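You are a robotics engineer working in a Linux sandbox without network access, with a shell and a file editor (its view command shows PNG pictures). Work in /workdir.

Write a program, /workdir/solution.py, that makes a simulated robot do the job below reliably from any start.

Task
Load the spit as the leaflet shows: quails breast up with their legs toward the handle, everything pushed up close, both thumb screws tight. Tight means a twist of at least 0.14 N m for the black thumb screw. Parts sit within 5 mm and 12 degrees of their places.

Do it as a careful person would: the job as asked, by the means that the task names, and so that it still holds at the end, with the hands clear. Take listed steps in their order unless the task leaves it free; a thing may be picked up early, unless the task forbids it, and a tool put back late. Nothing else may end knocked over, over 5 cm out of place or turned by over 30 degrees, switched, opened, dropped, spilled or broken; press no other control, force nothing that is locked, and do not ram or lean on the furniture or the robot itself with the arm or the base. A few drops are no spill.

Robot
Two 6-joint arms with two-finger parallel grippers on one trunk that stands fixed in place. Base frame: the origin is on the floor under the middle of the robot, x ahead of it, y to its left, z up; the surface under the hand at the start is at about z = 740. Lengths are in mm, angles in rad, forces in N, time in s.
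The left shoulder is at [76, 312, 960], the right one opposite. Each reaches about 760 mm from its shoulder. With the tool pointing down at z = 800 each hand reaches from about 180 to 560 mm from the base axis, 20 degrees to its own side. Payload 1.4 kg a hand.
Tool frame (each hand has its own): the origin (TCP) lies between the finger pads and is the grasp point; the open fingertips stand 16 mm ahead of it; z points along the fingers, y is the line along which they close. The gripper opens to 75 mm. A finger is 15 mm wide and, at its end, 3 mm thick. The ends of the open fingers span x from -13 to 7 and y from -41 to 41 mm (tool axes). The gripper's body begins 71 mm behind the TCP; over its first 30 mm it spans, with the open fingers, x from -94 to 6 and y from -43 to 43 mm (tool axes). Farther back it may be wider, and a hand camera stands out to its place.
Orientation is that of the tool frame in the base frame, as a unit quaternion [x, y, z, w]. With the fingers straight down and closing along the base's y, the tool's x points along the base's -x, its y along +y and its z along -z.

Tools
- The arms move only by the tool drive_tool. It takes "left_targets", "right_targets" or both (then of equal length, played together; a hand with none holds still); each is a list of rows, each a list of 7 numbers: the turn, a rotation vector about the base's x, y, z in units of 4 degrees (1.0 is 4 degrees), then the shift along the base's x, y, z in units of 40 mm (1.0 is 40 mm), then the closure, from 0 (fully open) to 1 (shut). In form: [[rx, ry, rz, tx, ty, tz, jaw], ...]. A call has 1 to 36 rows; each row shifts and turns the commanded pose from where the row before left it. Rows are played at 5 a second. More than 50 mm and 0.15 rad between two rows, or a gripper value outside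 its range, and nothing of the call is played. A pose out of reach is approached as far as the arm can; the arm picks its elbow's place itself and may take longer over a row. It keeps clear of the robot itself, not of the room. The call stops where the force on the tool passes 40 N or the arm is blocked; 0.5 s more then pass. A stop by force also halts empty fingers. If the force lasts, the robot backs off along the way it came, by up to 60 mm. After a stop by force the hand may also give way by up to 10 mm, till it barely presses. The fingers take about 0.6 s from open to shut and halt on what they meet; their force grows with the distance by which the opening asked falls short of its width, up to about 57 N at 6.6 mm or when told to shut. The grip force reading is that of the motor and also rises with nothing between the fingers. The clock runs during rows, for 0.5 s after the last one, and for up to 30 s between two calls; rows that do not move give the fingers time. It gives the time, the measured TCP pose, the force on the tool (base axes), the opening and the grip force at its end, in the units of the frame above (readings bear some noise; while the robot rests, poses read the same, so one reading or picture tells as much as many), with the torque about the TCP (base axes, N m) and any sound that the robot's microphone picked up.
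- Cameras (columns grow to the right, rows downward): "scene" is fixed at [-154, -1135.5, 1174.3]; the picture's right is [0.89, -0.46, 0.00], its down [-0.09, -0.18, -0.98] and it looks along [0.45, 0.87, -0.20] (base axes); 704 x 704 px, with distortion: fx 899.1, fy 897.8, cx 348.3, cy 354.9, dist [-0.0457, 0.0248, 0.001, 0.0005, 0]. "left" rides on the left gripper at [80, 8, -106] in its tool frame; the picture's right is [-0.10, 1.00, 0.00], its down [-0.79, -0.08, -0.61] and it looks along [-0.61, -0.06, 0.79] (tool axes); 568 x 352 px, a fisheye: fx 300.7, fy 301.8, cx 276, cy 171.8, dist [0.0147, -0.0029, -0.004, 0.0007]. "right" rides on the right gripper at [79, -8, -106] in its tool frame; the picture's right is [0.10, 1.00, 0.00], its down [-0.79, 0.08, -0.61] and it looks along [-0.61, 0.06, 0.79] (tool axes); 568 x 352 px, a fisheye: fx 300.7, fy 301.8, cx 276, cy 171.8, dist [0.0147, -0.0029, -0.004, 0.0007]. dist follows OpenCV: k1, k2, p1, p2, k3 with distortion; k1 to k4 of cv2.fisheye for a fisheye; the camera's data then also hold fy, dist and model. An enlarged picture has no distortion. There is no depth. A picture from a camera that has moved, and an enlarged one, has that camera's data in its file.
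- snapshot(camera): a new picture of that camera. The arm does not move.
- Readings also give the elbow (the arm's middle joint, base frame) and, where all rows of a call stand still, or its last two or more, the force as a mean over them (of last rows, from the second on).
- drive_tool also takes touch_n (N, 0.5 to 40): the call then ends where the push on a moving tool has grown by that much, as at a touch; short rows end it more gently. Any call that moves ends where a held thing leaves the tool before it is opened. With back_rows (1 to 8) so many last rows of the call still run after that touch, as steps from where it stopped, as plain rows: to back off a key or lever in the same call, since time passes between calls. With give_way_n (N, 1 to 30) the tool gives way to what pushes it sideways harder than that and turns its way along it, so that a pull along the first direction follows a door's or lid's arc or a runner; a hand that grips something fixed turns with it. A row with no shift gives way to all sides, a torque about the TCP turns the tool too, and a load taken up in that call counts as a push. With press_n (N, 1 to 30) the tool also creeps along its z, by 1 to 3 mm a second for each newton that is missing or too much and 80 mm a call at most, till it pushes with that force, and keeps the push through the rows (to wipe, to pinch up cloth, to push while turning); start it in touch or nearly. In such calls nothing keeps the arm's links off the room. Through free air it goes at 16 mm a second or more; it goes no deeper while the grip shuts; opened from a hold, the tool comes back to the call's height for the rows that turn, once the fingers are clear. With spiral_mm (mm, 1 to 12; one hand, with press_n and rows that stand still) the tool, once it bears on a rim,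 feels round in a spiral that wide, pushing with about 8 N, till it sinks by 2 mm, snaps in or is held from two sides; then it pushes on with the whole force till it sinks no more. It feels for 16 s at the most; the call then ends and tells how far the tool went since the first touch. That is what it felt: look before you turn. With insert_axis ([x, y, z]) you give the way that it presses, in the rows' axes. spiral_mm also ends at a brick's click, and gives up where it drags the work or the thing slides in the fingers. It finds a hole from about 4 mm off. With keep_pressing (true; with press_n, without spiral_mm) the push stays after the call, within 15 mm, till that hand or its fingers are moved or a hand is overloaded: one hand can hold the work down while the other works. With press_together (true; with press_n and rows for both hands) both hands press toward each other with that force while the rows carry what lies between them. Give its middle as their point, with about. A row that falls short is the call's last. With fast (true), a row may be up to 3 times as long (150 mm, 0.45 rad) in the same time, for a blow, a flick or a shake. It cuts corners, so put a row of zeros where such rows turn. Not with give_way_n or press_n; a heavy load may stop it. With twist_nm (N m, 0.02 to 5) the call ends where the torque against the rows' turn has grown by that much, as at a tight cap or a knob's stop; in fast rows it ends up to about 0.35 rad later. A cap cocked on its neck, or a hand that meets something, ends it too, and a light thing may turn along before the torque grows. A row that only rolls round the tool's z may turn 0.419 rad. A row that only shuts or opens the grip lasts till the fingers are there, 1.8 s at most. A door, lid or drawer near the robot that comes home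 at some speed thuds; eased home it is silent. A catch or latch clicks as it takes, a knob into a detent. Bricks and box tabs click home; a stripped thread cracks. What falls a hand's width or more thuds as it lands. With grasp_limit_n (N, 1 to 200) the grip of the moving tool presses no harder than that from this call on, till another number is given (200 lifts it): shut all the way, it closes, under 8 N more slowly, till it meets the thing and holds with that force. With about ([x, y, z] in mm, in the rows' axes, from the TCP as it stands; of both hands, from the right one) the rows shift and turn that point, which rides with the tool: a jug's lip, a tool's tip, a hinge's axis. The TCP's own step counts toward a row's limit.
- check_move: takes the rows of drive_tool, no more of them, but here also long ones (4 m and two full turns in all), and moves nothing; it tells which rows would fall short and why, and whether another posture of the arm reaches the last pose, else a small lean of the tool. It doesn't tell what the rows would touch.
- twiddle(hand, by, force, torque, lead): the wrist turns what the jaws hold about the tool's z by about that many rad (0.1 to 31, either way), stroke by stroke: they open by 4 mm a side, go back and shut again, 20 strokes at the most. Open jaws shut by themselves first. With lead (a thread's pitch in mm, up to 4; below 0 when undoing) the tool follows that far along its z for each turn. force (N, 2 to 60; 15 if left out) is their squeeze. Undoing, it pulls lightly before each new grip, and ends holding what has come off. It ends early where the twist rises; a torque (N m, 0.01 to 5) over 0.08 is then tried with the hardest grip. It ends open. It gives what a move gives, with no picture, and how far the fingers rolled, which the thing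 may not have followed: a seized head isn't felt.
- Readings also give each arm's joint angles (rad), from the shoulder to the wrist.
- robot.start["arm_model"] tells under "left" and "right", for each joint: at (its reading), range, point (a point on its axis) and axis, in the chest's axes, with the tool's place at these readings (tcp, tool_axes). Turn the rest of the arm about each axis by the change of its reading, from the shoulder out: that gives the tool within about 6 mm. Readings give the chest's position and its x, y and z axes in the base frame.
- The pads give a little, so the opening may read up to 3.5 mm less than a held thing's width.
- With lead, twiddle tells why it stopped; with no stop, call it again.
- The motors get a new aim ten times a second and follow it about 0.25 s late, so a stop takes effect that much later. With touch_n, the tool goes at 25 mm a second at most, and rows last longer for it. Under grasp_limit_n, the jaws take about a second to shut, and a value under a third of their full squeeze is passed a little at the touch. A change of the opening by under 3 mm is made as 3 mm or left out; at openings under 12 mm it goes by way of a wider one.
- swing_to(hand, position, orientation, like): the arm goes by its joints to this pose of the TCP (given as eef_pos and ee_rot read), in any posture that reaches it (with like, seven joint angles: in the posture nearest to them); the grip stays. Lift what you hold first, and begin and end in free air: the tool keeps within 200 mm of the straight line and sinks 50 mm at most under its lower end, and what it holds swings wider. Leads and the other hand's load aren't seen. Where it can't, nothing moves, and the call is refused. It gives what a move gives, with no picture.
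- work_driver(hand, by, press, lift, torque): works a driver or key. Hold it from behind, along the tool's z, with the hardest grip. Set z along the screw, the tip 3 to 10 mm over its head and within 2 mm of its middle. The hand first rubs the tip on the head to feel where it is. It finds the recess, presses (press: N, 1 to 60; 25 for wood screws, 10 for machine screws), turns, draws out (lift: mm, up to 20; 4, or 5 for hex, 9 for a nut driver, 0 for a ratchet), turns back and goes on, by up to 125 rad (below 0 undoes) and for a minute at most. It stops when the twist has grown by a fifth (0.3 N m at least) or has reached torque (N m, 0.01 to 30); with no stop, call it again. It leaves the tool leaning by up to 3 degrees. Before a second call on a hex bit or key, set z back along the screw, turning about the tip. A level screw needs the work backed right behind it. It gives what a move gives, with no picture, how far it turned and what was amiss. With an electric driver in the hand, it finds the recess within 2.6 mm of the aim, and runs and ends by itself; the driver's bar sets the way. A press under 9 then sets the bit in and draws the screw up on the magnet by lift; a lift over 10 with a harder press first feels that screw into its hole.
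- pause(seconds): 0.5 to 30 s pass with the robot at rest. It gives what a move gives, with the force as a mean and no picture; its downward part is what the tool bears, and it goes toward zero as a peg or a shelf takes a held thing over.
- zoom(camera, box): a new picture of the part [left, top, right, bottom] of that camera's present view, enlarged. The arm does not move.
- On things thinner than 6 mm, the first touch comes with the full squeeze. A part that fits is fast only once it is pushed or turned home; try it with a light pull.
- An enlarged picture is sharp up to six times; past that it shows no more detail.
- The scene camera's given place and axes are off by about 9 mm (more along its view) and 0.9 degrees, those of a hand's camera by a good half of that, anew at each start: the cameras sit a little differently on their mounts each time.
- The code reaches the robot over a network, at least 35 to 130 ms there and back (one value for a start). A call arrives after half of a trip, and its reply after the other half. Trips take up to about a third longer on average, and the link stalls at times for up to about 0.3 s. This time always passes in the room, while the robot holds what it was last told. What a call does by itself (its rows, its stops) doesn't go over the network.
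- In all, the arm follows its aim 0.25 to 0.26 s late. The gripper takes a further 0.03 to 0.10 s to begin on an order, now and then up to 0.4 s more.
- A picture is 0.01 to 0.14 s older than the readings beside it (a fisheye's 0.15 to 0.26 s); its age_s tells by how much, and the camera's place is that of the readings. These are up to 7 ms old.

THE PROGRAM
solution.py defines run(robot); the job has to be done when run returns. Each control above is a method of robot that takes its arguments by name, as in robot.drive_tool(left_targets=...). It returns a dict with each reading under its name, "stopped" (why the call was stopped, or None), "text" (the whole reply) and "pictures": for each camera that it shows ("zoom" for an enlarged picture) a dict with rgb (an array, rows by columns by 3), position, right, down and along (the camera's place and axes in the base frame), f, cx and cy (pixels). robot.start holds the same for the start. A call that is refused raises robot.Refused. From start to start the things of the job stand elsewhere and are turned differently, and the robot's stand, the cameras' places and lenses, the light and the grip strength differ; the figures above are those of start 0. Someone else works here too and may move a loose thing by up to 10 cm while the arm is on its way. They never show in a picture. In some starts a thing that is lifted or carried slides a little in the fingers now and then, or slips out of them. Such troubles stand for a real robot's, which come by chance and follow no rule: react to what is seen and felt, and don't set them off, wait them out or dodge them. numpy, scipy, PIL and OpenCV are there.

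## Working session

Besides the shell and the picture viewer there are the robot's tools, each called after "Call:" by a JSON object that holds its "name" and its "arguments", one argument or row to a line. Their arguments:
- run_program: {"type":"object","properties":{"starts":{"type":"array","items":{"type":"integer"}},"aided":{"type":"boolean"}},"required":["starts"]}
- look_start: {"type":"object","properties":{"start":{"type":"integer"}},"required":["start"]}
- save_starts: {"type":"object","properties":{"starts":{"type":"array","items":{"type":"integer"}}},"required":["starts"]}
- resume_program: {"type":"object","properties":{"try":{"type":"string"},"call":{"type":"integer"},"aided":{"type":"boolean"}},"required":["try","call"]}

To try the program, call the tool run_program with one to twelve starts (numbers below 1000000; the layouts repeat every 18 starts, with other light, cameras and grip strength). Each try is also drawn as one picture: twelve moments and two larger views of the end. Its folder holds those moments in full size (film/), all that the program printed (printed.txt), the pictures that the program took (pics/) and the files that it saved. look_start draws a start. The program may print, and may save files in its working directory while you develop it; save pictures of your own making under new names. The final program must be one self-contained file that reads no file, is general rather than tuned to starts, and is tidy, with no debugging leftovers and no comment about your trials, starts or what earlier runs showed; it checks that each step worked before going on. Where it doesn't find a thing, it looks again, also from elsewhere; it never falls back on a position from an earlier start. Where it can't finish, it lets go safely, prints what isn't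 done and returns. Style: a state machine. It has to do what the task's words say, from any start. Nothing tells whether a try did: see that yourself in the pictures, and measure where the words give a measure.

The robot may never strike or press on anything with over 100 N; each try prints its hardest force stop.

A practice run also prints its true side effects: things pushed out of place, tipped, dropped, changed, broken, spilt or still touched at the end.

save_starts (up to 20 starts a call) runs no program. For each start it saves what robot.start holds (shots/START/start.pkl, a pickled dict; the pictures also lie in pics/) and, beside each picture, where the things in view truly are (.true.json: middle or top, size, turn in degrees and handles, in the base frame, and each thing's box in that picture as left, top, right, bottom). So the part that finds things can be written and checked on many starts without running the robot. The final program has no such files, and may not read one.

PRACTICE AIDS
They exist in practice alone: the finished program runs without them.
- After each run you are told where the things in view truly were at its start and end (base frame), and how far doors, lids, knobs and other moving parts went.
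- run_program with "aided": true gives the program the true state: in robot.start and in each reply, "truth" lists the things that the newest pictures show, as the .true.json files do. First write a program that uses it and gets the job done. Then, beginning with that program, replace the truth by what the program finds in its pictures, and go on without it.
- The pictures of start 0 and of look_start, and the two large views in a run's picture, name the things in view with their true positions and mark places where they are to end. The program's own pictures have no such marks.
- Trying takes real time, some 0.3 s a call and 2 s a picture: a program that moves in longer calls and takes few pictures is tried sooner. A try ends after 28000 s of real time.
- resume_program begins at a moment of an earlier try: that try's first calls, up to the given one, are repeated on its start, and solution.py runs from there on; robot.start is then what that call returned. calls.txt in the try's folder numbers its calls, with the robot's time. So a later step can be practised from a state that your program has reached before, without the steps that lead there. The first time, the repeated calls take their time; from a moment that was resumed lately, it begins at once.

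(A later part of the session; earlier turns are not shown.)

```bash
cd /workdir && cat src/d_shapes.py src/e_fit.py src/f_world.py
```

```text
# ---------------------------------------------------------------------------
# Shapes: stacks of convex slices, used for seeing things and for keeping clear of them
# ---------------------------------------------------------------------------
def square(x, half_y, half_z, y=0.0, z=0.0):
    """A rectangular ring across the x axis."""
    return np.array([(x, y + a * half_y, z + b * half_z) for a, b in ((1, 1), (-1, 1), (-1, -1), (1, -1))], float)


def lathe(profile, sides=20, y=0.0):
    """Rings round the x axis from pairs of place and radius."""
    angles = (np.arange(sides) + 0.5) * 2 * np.pi / sides
    return np.array([np.c_[np.full(sides, x), y + r * np.cos(angles), r * np.sin(angles)] for x, r in profile])


def upright(rings):
    """Rings round the x axis, stood up so that they run round the z axis."""
    return np.asarray(rings)[..., [1, 2, 0]]


def block(low, high):
    middle, half = (np.array(high) + low) / 2, (np.array(high) - low) / 2
    return np.array([square(x, half[1], half[2], middle[1], middle[2]) for x in (low[0], high[0])])


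class Shape:
    """Solids, each a stack of rings, and marks, each a ring on a face with that face's normal."""

    def __init__(self, solids, marks=(), spacing=2.5):
        self.slices, self.pieces, edges = [], [], []
        for rings in map(np.asarray, solids):
            middles = rings.mean(1)
            along = unit(np.cross(rings[0, 1] - rings[0, 0], rings[0, 2] - rings[0, 1]))
            along *= np.sign(along @ (middles[-1] - middles[0]))
            ahead = np.roll(rings, -1, 1)
            faces = unit(np.cross(ahead[1:] - rings[:-1], rings[1:] - ahead[:-1]))
            faces *= np.sign(((rings[1:] - middles[1:, None]) * faces).sum(-1))[..., None]
            caps = np.tile(along, (1, rings.shape[1], 1))
            layers = np.concatenate([-caps, faces, caps])
            edges += zip(*(a.reshape(-1, 3) for a in (rings, ahead, layers[:-1], layers[1:])))
            edges += zip(*(a.reshape(-1, 3) for a in (rings[:-1], rings[1:], faces, np.roll(faces, 1, 1))))
            for k, sides in enumerate(faces):
                normals = np.r_[sides, [-along, along]]
                self.pieces.append(rings[k:k + 2].reshape(-1, 3))
                self.slices.append((normals, (normals * np.r_[rings[k], middles[k:k + 2]]).sum(1)))
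        for ring, normal in marks:
            edges += [(a, b, normal, normal) for a, b in zip(ring, np.roll(ring, -1, 0))]
        start, end, one, other = (np.array(column, float) for column in zip(*edges))
        counts = np.ceil(norm(end - start) / spacing).astype(int)
        index = np.repeat(np.arange(len(counts)), counts)
        shares = np.concatenate([(np.arange(n) + 0.5) / n for n in counts])
        self.points = start[index] + (end - start)[index] * shares[:, None]
        self.tangents, self.faces = unit(end - start)[index], np.array([one[index], other[index]])
        bend = self.faces.prod(0).sum(1)
        self.sharp = (bend < 0.8) | (bend > 0.99999)
        self.corners = np.unique(np.r_[start, end], axis=0)
        self.hull = np.r_[self.corners, self.points[self.sharp]]
        self.low, self.high = self.corners.min(0), self.corners.max(0)

    def clearance(self, points, enough):
        """About how far the nearest point lies outside the shape, if that is less than enough."""
        near = points[((points > self.low - enough) & (points < self.high + enough)).all(1)]
        if not len(near):
            return enough
        return min(enough, *((near @ normals.T - levels).max(1).min() for normals, levels in self.slices))

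    def hides(self, points, eye, grow=-0.3):
        """Which points lie behind the shape, as seen from eye."""
        hidden = np.zeros(len(points), bool)
        for normals, levels in self.slices:
            outside, rate = points @ normals.T - levels - grow, (eye - points) @ normals.T
            crossing = -outside / np.where(np.abs(rate) < 1e-9, 1e-9, rate)
            hidden |= np.where(rate < 0, crossing, 0).max(1, initial=0) < np.where(rate >= 0, crossing, 1).min(1)
        return hidden

    def outline(self, eye):
        """The edge points that show from eye, and their tangents."""
        front = (self.faces * (eye - self.points)).sum(-1) > 0
        index = np.flatnonzero((front[0] != front[1]) | (self.sharp & front[0]))
        index = index[~self.hides(self.points[index], eye)]
        return self.points[index], self.tangents[index]


class Fleshy(Shape):
    """A rough solid whose outline is that of chains of balls (x, y, z, radius), mirrored in y."""

    def __init__(self, solids, chains):
        super().__init__(solids, spacing=6)
        balls = np.concatenate([np.linspace(a, b, int(norm(np.subtract(a, b)) / 2.5) + 2)
                                for chain in chains for a, b in zip(chain, chain[1:])])
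        self.balls = np.unique(np.r_[balls, balls * [1, -1, 1, 1]], axis=0)

    def outline(self, eye):
        centres, radii = self.balls[:, :3], self.balls[:, 3]
        sight = unit(centres - eye)
        counts = (radii * 3).astype(int)
        ball = np.repeat(np.arange(len(radii)), counts)
        angles = np.concatenate([np.arange(n) * 2 * np.pi / n for n in counts])[:, None]
        sideways = unit(np.cross(sight, EX + 0.3 * EY))
        outward = sideways[ball] * np.cos(angles) + np.cross(sight, sideways)[ball] * np.sin(angles)
        points = centres[ball] + outward * radii[ball, None]
        covers = unit(points - eye) @ sight.T > np.sqrt(1 - ((radii - 0.12) / norm(centres - eye)) ** 2)
        free = ~covers.any(1)
        return points[free], np.cross(outward, sight[ball])[free]


def tine(start, end, y):
    return lathe([(start, 1.5), (end - np.sign(end) * 7, 1.5), (end, 0.5)], 8, y)


def hole_rims(half_length, half):
    return [(square(half_length, half, half), EX), (square(-half_length, half, half), -EX)]


def finger(side):
    return Shape([upright([square(z, (6.5 - back) / 2, thick / 2, (6.5 + back) / 2, side * thick / 2)
                           for z, back, thick in ((16, -5, 3), (-11, -32, 8), (-33, -65, 15), (-44, -94, 21),
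                                                  (-75, -94, 24))])], spacing=5)


# Parts: x runs along the hole (for a screw: toward its tip) and z is up.
BEARING = Shape([lathe([(-11.8, 16), (-6, 16), (-4, 13.5), (4, 13.5), (6, 16), (11.8, 16)], 24)], hole_rims(11.8, 6.5))
END_FORK = Shape([block((-11, -14, -11), (11, 14, 11)), upright(lathe([(11, 7), (21, 7)])),
                  tine(11, 46, 10.5), tine(11, 46, -10.5)],
                 hole_rims(11, 7) + [(upright(lathe([(21, 3.25)], 10))[0], EZ)])
DOUBLE_FORK = Shape([block((-7, -14, -11), (7, 14, 11))] +
                    [tine(7 * way, 42 * way, y) for way in (1, -1) for y in (10.5, -10.5)], hole_rims(7, 7))
SCREW = Shape([lathe([(-7, 12.3), (7, 12.3)], 24), lathe([(7, 5.5), (25, 5.5)], 16), lathe([(25, 2.5), (34, 2.5)], 10)])
HANDLE = Shape([lathe([(-50, 14.4), (-34, 14.4)], 8), lathe([(-34, 14.1), (45, 14.1), (50, 11)], 8)],
               [(square(-50, 6.5, 6.5), -EX)], spacing=4)
QUAIL = Fleshy([lathe([(-47, 19), (-35, 27), (22, 27), (47, 13)], 10) + 5.5 * EZ], [
    [(-34.7, 13.0, 4.9, 8.9), (-23.9, 5.9, 1.0, 18.5), (25.3, 2.2, -6.2, 12.1)],                             # flank
    [(-36.4, 9.9, 19.0, 8.8), (-24.8, 7.6, 20.4, 12.1), (-8.6, 9.6, 19.7, 9.5)],                             # breast
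    [(6.1, 17.3, 15.2, 10.1), (26.8, 14.2, 16.2, 6.4), (38.7, 9.5, 11.7, 3.8), (43.5, 7.6, 10.0, 4.4)],      # leg
    [(4.7, 12.3, -5.4, 13.4), (16.3, 11.1, -4.1, 13.6)],                                                     # thigh
    [(-21.7, 23.4, -3.1, 3.0), (-13.0, 25.0, -6.1, 3.9), (-39.3, 21.3, -14.1, 3.4)],                         # wing
    [(-42.1, 4.4, -10.9, 4.9), (-42.1, 0.0, -10.9, 4.9)],                                                    # neck
    [(29.7, 0.0, -8.8, 9.2), (41.5, 0.0, -9.8, 3.8)]])                                                       # tail

# Furniture. The stand's origin is the middle of its collar's face; x runs along the rod.
ROD_HEIGHT, ROD_LENGTH, POINT_LENGTH = 80.0, 448.0, 15.0
STAND = Shape([block((-89, -49.5, -ROD_HEIGHT), (0, 49.5, -70)), block((-73.5, -20.5, -70), (-14, 20.5, 21.5)),
               lathe([(-14, 13), (0, 13)]), upright(lathe([(37, 18), (49, 18)], 9)) - [44, 0, 0],
               block((-125, -4, -4), (-73.5, 4, 4))], spacing=5)
COLLAR = Shape([block((-40, -20.5, -60), (-14, 20.5, 21.5)), lathe([(-14, 13), (0, 13)]), block((0, -4, -4), (50, 4, 4))])
ROD = Shape([[square(0, 4, 4), square(ROD_LENGTH - POINT_LENGTH, 4, 4), square(ROD_LENGTH, 1, 1)]], spacing=4)
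ROD_END = Shape([[square(-60, 4, 4), square(-POINT_LENGTH, 4, 4), square(0, 1, 1)]], spacing=2)
HOLDER = Shape([block((-55, -25, -9), (55, 25, 9))], spacing=6)
TRAY = Shape([block((-200, -57.5, -7), (200, 57.5, -3))] +
             [block((-200, y - 2, -3), (200, y + 2, 7)) for y in (-55.5, 55.5)] +
             [block((x - 2, -57.5, -3), (x + 2, 57.5, 7)) for x in (-198, 198)], spacing=10)
LEAFLET = Shape([[np.array([(x, 0, 0), (x, 192, 0), (x, 192, 264), (x, 136, 264)], float) for x in (-210, 210)]],
                spacing=15)

# The robot: its base in the base frame, its hand in the tool frame.
ROBOT_BASE = Shape([block((-200, -465, 600), (160, 465, 862)), block((-200, -70, 862), (60, 70, 1400))] +
                   [block((-10, y - 65, 862), (125, y + 65, 1000)) for y in (-300, 300)], spacing=25)
FINGERS = {1: finger(1), -1: finger(-1)}
PALM = Shape([block((-94, -43, -101), (7, 43, -71)), upright(lathe([(-200, 32), (-101, 32)], 8)) - [44, 0, 0],
              block((-20, -12, -122), (75, 12, -108)), block((66, -24, -130), (102, 24, -94))], spacing=10)

# ---------------------------------------------------------------------------
# Fitting shapes to the edges in pictures
# ---------------------------------------------------------------------------
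def sample(image, pixels):
    flat = np.asarray(pixels, np.float32).reshape(-1, pixels.shape[-2], 2)
    return cv2.remap(image, flat, None, cv2.INTER_LINEAR, borderMode=cv2.BORDER_REPLICATE).reshape(
        pixels.shape[:-1] + image.shape[2:])


def edges_in_view(shape, T, view):
    """The visible edge points: places, pixels and the edges' normals in the picture."""
    points, tangents = shape.outline(apply(inverse(T), view.eye))
    points = apply(T, points)
    pixels = view.project(points)
    along = view.project(points + 0.5 * tangents @ T[:3, :3].T) - pixels
    keep = view.shows(pixels, 4) & (norm(along) > 0.12 * view.scale(T[:3, 3]))
    for thing in view.screens:
        keep[keep] = ~thing.hides(points[keep], view.eye)
    return points[keep], pixels[keep], unit(along[keep])[:, ::-1] * [1, -1]


def edge_offsets(view, pixels, normals, span):
    """For each pixel, how far along its normal the likeliest edge lies, and how clear that edge is."""
    blur = max(0.9, span / 7)
    steps = np.arange(-np.ceil(span / blur * 1.5), np.ceil(span / blur * 1.5) + 1) * blur / 1.5
    slopes = sample(view.slopes(blur), pixels[:, None] + steps[:, None] * normals[:, None]).reshape(
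        len(pixels), len(steps), 2, 3)
    across = norm(np.einsum("nskc,nk->nsc", slopes, normals))
    aslant = norm(np.einsum("nskc,nk->nsc", slopes, normals[:, ::-1] * [1, -1]))
    strength = np.maximum(across - 1.5 * aslant, 0)
    before, here, after = across[:, :-2], across[:, 1:-1], across[:, 2:]
    clear = (strength ** 2 / (strength ** 2 + FAINT_EDGE ** 2))[:, 1:-1] * ((here > before) & (here >= after))
    best = (clear * (strength[:, 1:-1] + 1e-6) ** 0.25 * np.exp(-(steps[1:-1] / span) ** 2 * 1.5)).argmax(1)
    before, here, after, clear = (a[np.arange(len(best)), best] for a in (before, here, after, clear))
    finer = np.clip((after - before) / np.maximum(4 * here - 2 * before - 2 * after, 1e-9), -0.5, 0.5)
    return steps[best + 1] + finer * blur / 1.5, clear


FAINT_EDGE = 0.012


def fit(shape, T, views, spread, spans=(3, 2.5, 1.8, 1.2, 0.8), view_slack=0.9):
    """Pose near T at which the shape's edges match the views, and the share of its edges that were found.

    spread is how far the pose may stray: turns about and shifts along the shape's axes."""
    first = T
    shifts = np.zeros((len(views), 2))
    found = 0.0
    for span in spans:
        size = 6 + shifts.size
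        weights = np.r_[np.asarray(spread, float) ** -2, np.full(shifts.size, view_slack ** -2)]
        matrix = np.diag(weights)
        slope = -weights * np.r_[difference(inverse(first) @ T, np.eye(4)), shifts.ravel()]
        lines = []
        for i, view in enumerate(views):
            points, pixels, normals = edges_in_view(shape, T, view)
            if len(points) < 8:
                continue
            scale = view.scale(T[:3, 3])
            offsets, clear = edge_offsets(view, pixels + shifts[i] * scale, normals, max(span * scale, 2.0))
            moved = np.stack([((view.project(points + axis) - pixels) * normals).sum(1) for axis in T[:3, :3].T], 1)
            rows = np.zeros((len(points), size))
            rows[:, :3], rows[:, 3:6] = np.cross(apply(inverse(T), points), moved) / scale, moved / scale
            rows[:, 6 + 2 * i:8 + 2 * i] = normals
            lines.append(np.c_[rows, offsets / scale, clear, np.full(len(points), max(0.35 * span, 0.8 / scale))])
        if not lines:
            return T, 0.0
        lines = np.concatenate(lines)
        rows, offsets, clear, noise = lines[:, :size], *lines[:, size:].T
        step = np.zeros(size)
        for _ in range(4):
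            agree = clear / (1 + ((offsets - rows @ step) / noise) ** 2) ** 2
            weighted = rows.T * agree / (3 * noise) ** 2
            step = np.linalg.solve(matrix + weighted @ rows, slope + weighted @ offsets)
        T = T @ pose(turn(step[:3]), step[3:6])
        shifts += step[6:].reshape(-1, 2)
        found = np.mean(clear * (np.abs(offsets - rows @ step) < 1.5 * noise))
    return T, found


def edge_maps(view, shrink):
    """For eight edge directions, how near each pixel of the shrunk picture is to such an edge, less the clutter."""
    if shrink not in view.maps:
        slopes = view.slopes(0.8 * shrink)[::shrink, ::shrink].reshape(*view.blind[::shrink, ::shrink].shape, 2, 3)
        channel = (slopes ** 2).sum(2).argmax(2)
        slope = np.take_along_axis(slopes, channel[..., None, None], 3)[..., 0]
        strength, way = norm(slope), unit(slope)
        grid = np.stack(np.meshgrid(*map(np.arange, strength.shape[::-1])), -1)
        crest = (strength >= sample(strength, grid + way)) & (strength >= sample(strength, grid - way))
        faint = max(FAINT_EDGE * 1.3, 3.5 * np.median(strength))
        clear = (crest & ~view.blind[::shrink, ::shrink]) * strength ** 2 / (strength ** 2 + faint ** 2)
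        maps = []
        for angle in np.arange(8) * np.pi / 8:
            near = (clear * np.abs(way @ [np.cos(angle), np.sin(angle)]) ** 14).astype(np.float32)
            near = cv2.GaussianBlur(cv2.dilate(near, np.ones((3, 3), np.uint8)), (0, 0), 0.8)
            maps.append(np.pad(near - 0.7 * cv2.blur(near, (31, 31)), 1))
        view.maps[shrink] = np.array(maps)
    return view.maps[shrink]


def grid(reach, step=2.0):
    """Shifts that fill a box with the given half sizes."""
    axes = [np.arange(-(r // step), r // step + 1) * step for r in reach]
    return np.stack(np.meshgrid(*axes), -1).reshape(-1, 3)


def match(shape, T, shifts, views):
    """How well the shape's edges match the views at T, for each of the shifts."""
    total, weight = np.zeros(len(shifts)), 1e-9
    for view in views:
        _, pixels, normals = edges_in_view(shape, T, view)
        if len(pixels) < 8:
            continue
        every = len(pixels) // 90 + 1
        shrink = max(1, int(view.scale(T[:3, 3]) / 1.2))
        maps = edge_maps(view, shrink)
        moves = np.rint((view.project(T[:3, 3] + shifts) - view.project(T[:3, 3])) / shrink).clip(-999, 999).astype(int)
        _, first, back = np.unique(moves @ [1, 2048], return_index=True, return_inverse=True)
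        spots = np.rint(pixels[::every] / shrink).astype(int) + 1
        bins = np.rint(np.arctan2(normals[::every, 1], normals[::every, 0]) * 8 / np.pi).astype(int) % 8
        scores = maps[bins[:, None], (spots[:, 1:] + moves[first, 1]).clip(0, maps.shape[1] - 1),
                      (spots[:, :1] + moves[first, 0]).clip(0, maps.shape[2] - 1)]
        total += scores.mean(0)[back] * len(pixels)
        weight += len(pixels)
    return total / weight


def search(shape, guesses, shifts, views, spread, best_of=3, **options):
    """The best fit among the guesses, each tried with all the shifts."""
    tried = []
    for T in guesses:
        scores = match(shape, T, shifts, views) - 0.001 * norm(shifts)
        tried.append((scores.max(), shifted(T, shifts[scores.argmax()])))
    tried.sort(key=lambda entry: -entry[0])
    return max((fit(shape, T, views, spread, **options) for _, T in tried[:best_of]), key=lambda result: result[1])

# ---------------------------------------------------------------------------
# The room as far as it is known, and moves that keep clear of it
# ---------------------------------------------------------------------------
class Thing:
    def __init__(self, name, shape, T):
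        self.name, self.shape = name, shape
        self.put(T)

    def put(self, T):
        self.T = T
        corners = apply(T, self.shape.corners)
        self.low, self.high = corners.min(0), corners.max(0)

    @property
    def place(self):
        return self.T[:3, 3]

    def hides(self, points, eye, grow=-0.3):
        into = inverse(self.T)
        return self.shape.hides(apply(into, points), apply(into, eye), grow)

    def gap(self, other, enough):
        if (self.low > other.high + enough).any() or (other.low > self.high + enough).any():
            return enough
        T = inverse(self.T) @ other.T
        return min(self.shape.clearance(apply(T, other.shape.hull), enough),
                   other.shape.clearance(apply(inverse(T), self.shape.hull), enough))


def hand_at(T, opening):
    return [Thing("finger", FINGERS[side], T @ pose(None, EY * side * opening / 2)) for side in (1, -1)] + [
        Thing("palm", PALM, T)]


PARKED = np.array([-0.95, -0.1, 1.85, 1.3, 1.57, -0.5])
READY = np.array([-0.1, -0.05, 1.75, 1.2, 1.57, 0.0])
ROOMY, TABLE = 14.0, 740.0


class World:
    def __init__(self):
        self.things = [Thing("robot", ROBOT_BASE, np.eye(4))]

    def named(self, *names):
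        return [thing for thing in self.things if thing.name in names]

    def gap(self, pieces, skip=(), enough=ROOMY):
        """The least distance from the pieces to the things that are not skipped."""
        least = enough
        for thing in self.things:
            if thing not in skip:
                for piece in pieces:
                    least = min(least, piece.gap(thing, max(least, 0.0)))
        return least

    def arm_gap(self, arm, q, enough=ROOMY):
        """The room round a hand and its load; height above the table counts for less, as things may be moved on it."""
        T = arm.tool_at(q)
        pieces = hand_at(T, arm.width)
        if arm.held:
            pieces.append(Thing(arm.held.name, arm.held.shape, T @ inverse(arm.grasp)))
        return self.gap(pieces, (arm.held,), min(enough, 0.35 * (min(piece.low[2] for piece in pieces) - TABLE)))

    def route(self, arm, goal):
        """Joint postures that lead to the goal with room to spare."""
        ends = [arm.q, goal]
        stops = ends + [READY]
        for q in ends:
            T = arm.tool_at(q)
            inward = unit((shoulder(arm.side) - T[:3, 3]) * [1, 1, 0])
            for shift in (-50 * T[:3, 2], 50 * EZ + 15 * inward, 120 * EZ + 50 * inward, 30 * EZ + 90 * inward):
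                stops.append(arm.reach(shifted(T, shift)))
        stops = [q for q in stops if q is not None]
        room = [min(ROOMY, self.arm_gap(arm, q)) for q in stops]
        usable = [k for k in range(2, len(stops)) if room[k] > min(room[:2]) - 1]

        def length(a, b):
            return norm((stops[a] - stops[b]) * [500, 500, 400, 250, 200, 110])

        @functools.cache
        def clear(a, b):
            way = length(a, b)
            for share in np.linspace(0, 1, int(way / 22) + 3)[1:-1]:
                needed = min(ROOMY, room[a] + 0.08 * way * share, room[b] + 0.08 * way * (1 - share)) - 1
                if self.arm_gap(arm, stops[a] + (stops[b] - stops[a]) * share) < needed:
                    return False
            return True

        ways = [(0, *via, 1) for count in range(4) for via in itertools.permutations(usable, count)]
        for way in sorted(ways, key=lambda way: sum(60 + length(a, b) for a, b in zip(way, way[1:]))):
            if all(clear(a, b) for a, b in zip(way, way[1:])):
                return [stops[k] for k in way]
        raise Trouble("no clear way for the %s arm" % arm.name)

    def travel(self, arm, goal):
        for _ in range(3):
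            stops = self.route(arm, goal)
            arm.follow([q for a, b in zip(stops, stops[1:]) for q in arm.joint_path(b, start=a)])
            if arm.in_step:
                return
            arm.regain_aim()
        raise Trouble("the %s arm does not get to where it is sent" % arm.name)

    def hidden(self, point, eye, target):
        near = point + 22 * unit(eye - point)
        return any(thing.hides(near[None], eye, 3)[0] for thing in self.things if thing not in target)

    def screen(self, views, point, radius, target=()):
        """Tells the views which things may hide part of what lies round a point."""
        for view in views:
            line = np.linspace(point, view.eye, 12)
            view.screens = [thing for thing in self.things if thing not in target and
                            ((line > thing.low - radius) & (line < thing.high + radius)).all(1).any()]
        return views

    def viewpoint(self, arm, point, target=(), unlike=(), distance=190.0):
        """A posture in which the hand's camera sees a point, from another side than along the lines in unlike."""
        options = []
        for roll, tilt, toward, far in itertools.product(np.arange(-2.4, 2.5, 0.4), (0.0, 0.3, 0.6),
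                                                         np.arange(6) * np.pi / 3, (1.0, 1.35, 1.8)):
            if tilt == 0 and toward > 0:
                continue
            R = turn(tilt * np.array([np.cos(toward), np.sin(toward), 0])) @ turn(roll * EZ) @ np.diag([-1.0, 1, -1])
            line = R @ arm.mount[:3, :3] @ unit([0, -0.27, 1])
            eye = point - line * distance * far
            q = arm.reach(pose(R, eye - R @ arm.mount[:3, 3]), 0.1)
            if q is not None:
                alike = max([line @ other for other in unlike], default=0)
                options.append((0.25 * norm(q - arm.q) + 1.2 * far + 6 * max(alike - 0.7, 0) + max(line[2] + 0.75, 0) * 4,
                                q, eye))
        for _, q, eye in sorted(options, key=lambda option: option[0]):
            if self.arm_gap(arm, q, 20) >= 20 and not self.hidden(point, eye, target):
                return q
        raise Trouble("the %s hand finds no place to look from" % arm.name)

    def look(self, arm, point, size, count, target=(), views=()):
        """Enlarged views of a point from several sides."""
        views = list(views)
        for _ in range(count):
            self.travel(arm, self.viewpoint(arm, point, target, [unit(point - view.eye) for view in views]))
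            views.append(arm.zoom(point, size))
        return views
```

```bash
cd /workdir && cat src/g_parts.py src/h_plans.py src/i_hands.py
```

```text
# ---------------------------------------------------------------------------
# The parts and the ways to hold them
# ---------------------------------------------------------------------------
Grip = collections.namedtuple("Grip", "T width cost spare way", defaults=(18.0, 30.0))
Grip.__doc__ = """The tool's pose T; spare: how much wider the fingers open; way: the length of the straight approach."""
Hold = collections.namedtuple("Hold", "middle axis round width cost")
Hold.__doc__ = """A place to grip: the fingers close along the axis, or across it where the place is round."""
Kind = collections.namedtuple("Kind", "shape rests half squeeze sure alike holds mounts")
Kind.__doc__ = """rests: its poses on a table, the usual one first; half: half its length on the rod; sure: share of edges that tells it is
there; alike: turns that leave it the same; mounts: the grips for putting it on the spit."""
UNTURNED, HALF_TURN = np.eye(4), pose(turn(np.pi * EZ))
QUARTER_ROLLS = [pose(turn(k * np.pi / 2 * EX)) for k in range(4)]
SCREW_REACH, BOSS_TOP = 34.0, 21.0


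def grip(closing, approach, depth, width, cost=0.0, through=(0, 0, 0)):
    """The fingertips end depth mm past the point through."""
    R = axes_from(closing, approach)
    return Grip(pose(R, through + (depth - 16) * R[:, 2]), width, cost)


def corner_grips(width):
    """The fingers close along the rod, above it and on the robot's side of it, clear of the rod and the tines."""
    found = []
    for tilt in (0.3, 0.42, 0.54, 0.66, 0.76, 0.9, 1.05):
        approach = np.array([0, np.sin(tilt), -np.cos(tilt)])
        depth = max(5.2 * (np.sin(tilt) + np.cos(tilt)) + 0.5, 10.5 * np.sin(tilt) + 2.3)
        found.append(grip(-EX, approach, -depth, width, abs(tilt - 0.5), 2 * np.cross(-EX, approach)))
    return found


def side_grips(width, depth, rolls, through):
    """The fingers close across the rod; way -1 has the camera on the stand's side."""
    return [grip(turn(roll * EX) @ EY * -way, turn(roll * EX) @ turn(lean * EY) @ -EZ, depth, width,
                 min(roll, 0.8) + abs(lean) + 0.1 * way, through)
            for way in (1, -1) for roll in rolls for lean in (0.0, 0.3, -0.3, 0.6)]


def fingertips(face):
    """Shut fingers that push on a face of a part with their tips."""
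    return [option._replace(T=turned(shifted(option.T, (face + 3.2) * EX), -0.22 * option.T[:3, 0],
                                     apply(option.T, (0, 0, 16)) + (face + 3.2) * EX), spare=0)
            for option in corner_grips(0)]


def knob_grip(tilt):
    """In the screw's frame: the fingers hold the knob and lean by tilt from the screw's axis."""
    return grip(-EY, np.cos(tilt) * EX - np.sin(tilt) * EZ, 5, 24.5, 0.5 * tilt)


def standing(knob, azimuth):
    """Pose of an upright screw whose knob grips point toward the azimuth."""
    back = -np.array([np.cos(azimuth), np.sin(azimuth), 0.0])
    return pose(np.c_[-EZ, np.cross(back, -EZ), back], knob)


def resting(height, vector=(0, 0, 0)):
    return pose(turn(vector), height * EZ)


@functools.cache
def kind_of(name):
    middle, flips = (0, 0, 0), (UNTURNED, HALF_TURN)
    if name == "bearing":
        return Kind(BEARING, [resting(15)], 12, 30, 0.45, [a @ b for a in QUARTER_ROLLS for b in flips],
                    [Hold(middle, EX, False, 24, 0), Hold(middle, EX, True, 30, 0.3)], corner_grips(24))
    if name == "end fork":
        return Kind(END_FORK, [resting(11)], 11, 40, 0.45, [UNTURNED],
                    [Hold(middle, EY, False, 28, 0), Hold(middle, EX, False, 22, 0.2), Hold((0, 0, 17), EZ, True, 14, 0.8),
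                     Hold((21, 0, 0), EY, False, 24, 1.2)], corner_grips(22))
    if name == "double fork":
        return Kind(DOUBLE_FORK, [resting(11)], 7, 40, 0.45, [a @ b for a in QUARTER_ROLLS[::2] for b in flips],
                    [Hold(middle, EY, False, 28, 0), Hold(middle, EX, False, 14, 0.2)] +
                    [Hold((x, 0, 0), EY, False, 24, 1.2) for x in (-19, 19)], corner_grips(14))
    if name == "handle":
        return Kind(HANDLE, [resting(13.3)], 50, 50, 0.35, QUARTER_ROLLS,
                    [Hold((x, 0, 0), EX, True, 27, abs(x) / 35) for x in (0, -20, 20, -38, 38)],
                    side_grips(27, 7, (0.0, np.pi / 2), (8, 0, 0)))
    if name == "quail":
        return Kind(QUAIL, [resting(21.5)], 47, 16, 0.38, [UNTURNED], [Hold((-6, 0, 1), EY, False, 54, 0)],
                    side_grips(56, 13, (0.0, 0.2, 0.35), (-4, 0, 4)) + side_grips(56, 13, (0.55, 0.7, 0.85), (4, 0, 4)))
    return Kind(SCREW, [resting(12.3), resting(13.8, 0.35 * EY), resting(34, np.pi / 2 * EY)], 0, 40, 0.45, [pose(turn(k * np.pi / 6 * EX)) for k in range(12)],
                [Hold(middle, EX, True, 24.5, 0), Hold(middle, EX, False, 14, 0.8), Hold((18, 0, 0), EX, True, 11, 0.8)],
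                [knob_grip(tilt) for tilt in (0.3, 0.55, 0.8, 0.95, 1.1)])


def view_size(thing):
    return 45 + (thing.shape.high - thing.shape.low).max()


def lying(name):
    """How far a part on the table may stray from a guess of its pose."""
    roll = {"screw": 0.01, "bearing": 0.2, "handle": 0.2}.get(name, 0.03)
    return roll, 0.1 if name == "screw" else 0.03, 0.1, 5, 5, 5


def locate(name, guesses, shifts, views, spread):
    """The pose of a part near one of the guesses, and the share of its edges that were found."""
    spans = (5, 4, 3, 2.5, 2, 1.5, 1.2) if name == "quail" else (3, 2.5, 1.8, 1.2, 0.8)
    return search(kind_of(name).shape, guesses, shifts, views, spread, spans=spans,
                  view_slack=0.9 if len(views) > 1 else 0.05)


def swung(T, axis, angles, about=None):
    return [turned(T, angle * axis, T[:3, 3] if about is None else about) for angle in angles]


def backed(T, distance):
    return shifted(T, -distance * T[:3, 2])


# ---------------------------------------------------------------------------
# Choosing grips
# ---------------------------------------------------------------------------
Mount = collections.namedtuple("Mount", "arm grip flip")
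Mount.__doc__ = """A grip in the part's frame with which an arm can put it on the spit, turned by flip."""
Take = collections.namedtuple("Take", "cost arm grip astride")
Take.__doc__ = """A grip for moving a part; astride: the rod then runs between the fingers."""
LONG_WAY = 100.0


def grip_cost(world, arm, T, option, skip):
    """How awkward a grip on a thing at T is; infinite if it cannot be done."""
    tool = T @ option.T
    q = arm.reach(tool, 0.08)
    if q is None or tool[2, 2] > -0.4 or arm.reach(backed(tool, option.way), 0.08) is None:
        return np.inf
    opening = min(option.width + option.spare, FULL_OPENING)
    pieces = hand_at(tool, opening)
    low = min(piece.low[2] for piece in pieces) - TABLE
    gap = world.gap(pieces + hand_at(tool, option.width)[:2], skip, 10.0) if low > 1.8 else low
    if gap > 2.0 and option.way < LONG_WAY:
        gap = world.gap([Thing("between the fingers", FINGERS[1], tool)], skip, gap)
    for distance in np.arange(option.way, 0, -15):
        gap = world.gap(hand_at(backed(tool, distance), opening), skip, gap) if gap > 2.0 else gap
    if gap <= 2.0:
        return np.inf
    return (option.cost + 0.15 * norm(q - READY) + 0.2 * (10 - gap) + 0.1 * max(6 - low, 0)
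            + 1.5 * max(0.9 - q[2] + ELBOW_BEND, 0))


def best_mount(world, thing, T, mounts):
    """The cheapest of the mounts by which the thing can be taken at T, after its cost."""
    options = [(grip_cost(world, mount.arm, T, mount.grip, (thing,)), mount) for mount in mounts]
    return min(options, key=lambda option: option[0], default=(np.inf, None))


def fitted_grip(world, thing, hold, R, cost):
    """The deepest grip with the tool's axes R whose pads both bear on the hold, or None."""
    middle = apply(thing.T, hold.middle)
    x, y, z = ((apply(thing.T, thing.shape.points) - middle) @ R).T
    for depth in (9, 6.5, 4, 2, 0, -2, -4, -6):
        back = np.interp(depth - z, (0, 27, 49, 60), (-7, -34, -67, -96))
        swept = y[(z < depth + 1.5) & (x < 6.5) & (x > back - 2)]
        borne = y[(z < depth - 2.5) & (x < 3.5) & (x > back + 1)]
        if not len(borne) or min(borne.max(), -borne.min()) < (0.47 if hold.round else 0.4) * hold.width:
            return None
        width, spare = np.ptp(swept), 11.0
        tool = pose(R, middle + R @ (-2, (swept.max() + swept.min()) / 2, depth - 16))
        if width < min(hold.width + 16, FULL_OPENING - spare) and \
                min(piece.low[2] for piece in hand_at(tool, width + spare)[:2]) > TABLE + 2.5:
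            return Grip(inverse(thing.T) @ tool, width, cost + 0.06 * max(4 - depth, 0), spare)
    return None


def ways_to_take(world, arms, thing, across=None):
    """Yields grips for moving a part, good ones first. With across, the fingers close across the rod, astride of it."""
    yaw = np.arctan2(thing.T[1, 1], thing.T[0, 1]) if across is None else np.arctan2(across[1], across[0])
    headings = np.arange(0, 2 * np.pi, np.pi / 12 if across is None else np.pi) + yaw - np.pi / 2
    options = []
    for heading, roll, tilt in itertools.product(headings, np.arange(-8, 9, 2 if across is None else 1) * 0.09,
                                                 np.arange(-4, 3) * 0.19):
        R = turn(heading * EZ) @ turn(roll * EX) @ turn(tilt * EY) @ np.diag([-1.0, 1, -1])
        for hold in kind_of(thing.name).holds:
            along = abs(R[:, 1] @ thing.T[:3, :3] @ hold.axis)
            askew = np.arcsin(min(along, 1)) if hold.round else np.arccos(min(along, 1))
            if askew < (0.45 if hold.round or thing.name == "quail" else 0.9):
                options.append((hold.cost + 2.5 * askew + 0.6 * abs(roll) + 0.2 * abs(tilt), len(options), hold, R))
    for cost, _, hold, R in sorted(options):
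        rough = pose(R, apply(thing.T, hold.middle) - 16 * R[:, 2])
        able = [arm for arm in arms if arm.reach(rough, 0.06) is not None]
        option = fitted_grip(world, thing, hold, R, cost) if able else None
        if option and across is not None:
            option = option._replace(way=LONG_WAY)
        for arm in able if option else ():
            total = grip_cost(world, arm, thing.T, option, (thing,))
            if np.isfinite(total):
                yield Take(total, arm, option, across is not None)


def plan_transfer(world, later, takes, thing, mounts):
    """One of the takes and a free place on the table at which the thing can be had by one of the mounts.

    later is the world as it will be by then."""
    kind = kind_of(thing.name)
    handy = (380, 150 * np.mean([mount.arm.side for mount in mounts]))
    spots = sorted(itertools.product(range(260, 631, 35), range(-515, 516, 35)),
                   key=lambda spot: norm(np.subtract(spot, handy)))
    best = (np.inf, None, None)
    for count, (x, y) in enumerate(spots if takes else ()):
        if best[0] < min(take.cost for take in takes) + 1.5 + 0.03 * count:
            break
        for yaw in np.arange(12) * np.pi / 6:
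            T = pose(turn(yaw * EZ), (x, y, TABLE + kind.rest))
            if later.gap([Thing("", kind.shape, T)], (thing,), 20.0) < 20:
                continue
            cost = min(best_mount(later, thing, T, mounts)[0], 8.0)
            for take, alike in itertools.product(takes, kind.alike):
                if cost + take.cost + take.grip.cost < best[0]:
                    total = cost + take.cost + grip_cost(world, take.arm, T @ alike, take.grip._replace(way=30), (thing,))
                    best = min(best, (total, take, T @ alike), key=lambda entry: entry[0])
    return best[1:]


# ---------------------------------------------------------------------------
# Handling parts
# ---------------------------------------------------------------------------
class Hands:
    """Taking, checking and putting down parts."""

    def __init__(self, robot):
        self.arms = [Arm(robot, "left", 1), Arm(robot, "right", -1)]
        self.world = World()

    def use(self, arm, opening=None):
        """Gets the other arm out of the way and sets the fingers."""
        for other in self.arms:
            if other is not arm and norm(other.q - PARKED) > 0.2:
                self.world.travel(other, PARKED)
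        if opening is not None and abs(opening - arm.opening) > 1:
            arm.set_fingers(opening, grasp_limit_n=20)

    def nearest_arm(self, point):
        return self.arms[0 if point[1] > 0 else 1]

    def go(self, arm, tool):
        q = arm.reach(tool, 0.04)
        if q is None:
            raise Trouble("the %s arm does not reach where it has to go" % arm.name)
        self.world.travel(arm, q)

    def views_of(self, thing, count, arm=None):
        arm = arm or self.nearest_arm(thing.place)
        self.use(arm, FULL_OPENING)
        views = self.world.look(arm, thing.place, view_size(thing), count, [thing])
        return self.world.screen(views, thing.place, view_size(thing) / 2, [thing])

    def observe(self, thing):
        """Measures a part that lies on the table."""
        views = self.views_of(thing, 3)
        rolls = 0.01 if thing.name == "screw" else 0.2 if thing.name in ("bearing", "handle") else 0.03
        T, found = locate(thing.name, swung(thing.T, EZ, (0, -0.12, 0.12, -0.25, 0.25)), grid([12, 12, 6]), views,
                          (rolls, 0.1 if thing.name == "screw" else 0.03, 0.1, 5, 5, 5))
        if found < kind_of(thing.name).sure:
            raise Missing("the %s is not where it was" % thing.name)
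        thing.put(T)

    def take(self, arm, thing, option):
        """Shuts the fingers on a part, after a last look at it from close by."""
        kind = kind_of(thing.name)
        self.use(arm, min(option.width + option.spare, FULL_OPENING))
        self.go(arm, backed(thing.T @ option.T, 30))
        views = self.world.screen([arm.zoom(thing.place, view_size(thing))], thing.place, 50, [thing])
        T, found = locate(thing.name, swung(thing.T, EZ, (0, -0.08, 0.08)), grid([6, 6, 0], 1.0), views,
                          (0.02, 0.01, 0.05, 1.5, 1.5, 1))
        if found < 0.85 * kind.sure:
            raise Missing("the %s is not where it was" % thing.name)
        goal = T @ option.T
        arm.glide(backed(goal, 12))
        arm.settle(backed(goal, 12), 1.5, 3, goal[:3, 2])
        arm.glide(goal, 5)
        arm.settle(goal, 1.2, 4)
        grasp = inverse(T) @ arm.tool
        arm.set_fingers(0, grasp_limit_n=kind.squeeze)
        if abs(arm.width + 1 - option.width) > 2 + 0.14 * option.width:
            raise Missing("the fingers did not get hold of the %s" % thing.name)
        arm.held, arm.grasp, arm.held_width = thing, grasp, arm.width

    def lift(self, arm, thing, option):
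        self.take(arm, thing, option)
        arm.withdraw(24 * EZ)
        self.check_hold(arm)

    def check_hold(self, arm):
        """Measures how the held part sits in the fingers; returns the view."""
        thing, kind = arm.held, kind_of(arm.held.name)
        view = arm.zoom(arm.held_pose[:3, 3], view_size(thing) + 25)
        tool, soft = arm.tool, thing.name == "quail"
        tips = apply(tool, (0, 0, 8))
        guesses = swung(arm.held_pose, tool[:3, 2], (0, -0.1, 0.1, -0.2, 0.2) if soft else (0,), tips)
        spread = (0.03, 0.04, 0.06, 2, 2, 1.5) if soft else (0.05, 0.05, 0.05, 1.5, 1.5, 1.5)
        T, found = locate(thing.name, guesses, grid([4, 6, 0] if soft else [2, 0, 2], 1.0) @ tool[:3, :3].T, [view], spread)
        if found < kind.sure + 0.1:
            guesses = [T for guess in guesses for T in swung(guess, tool[:3, 1], np.arange(-4, 5) * 0.1, tips)]
            wider = locate(thing.name, guesses, grid([9, 3, 6], 1.5) @ tool[:3, :3].T, [view], spread)
            T, found = wider if wider[1] > found + 0.05 else (T, found)
        if found < 0.6 * kind.sure:
            raise Trouble("the %s does not sit in the fingers as it should" % thing.name)
        arm.grasp = inverse(T) @ tool
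        return view

    def let_go(self, arm, spare=18.0):
        thing = arm.held
        thing.put(arm.held_pose)
        arm.held = None
        arm.set_fingers(min(arm.width + spare, FULL_OPENING))
        arm.withdraw(-35 * arm.tool[:3, 2])

    def put_down(self, arm, T):
        self.go(arm, shifted(T @ arm.grasp, 22 * EZ))
        self.check_hold(arm)
        start = shifted(T @ arm.grasp, 6 * EZ)
        arm.glide(start)
        arm.settle(start, 1.5, 2)
        arm.slide(start, -EZ, 12, 1.0, 4)
        self.let_go(arm)
```

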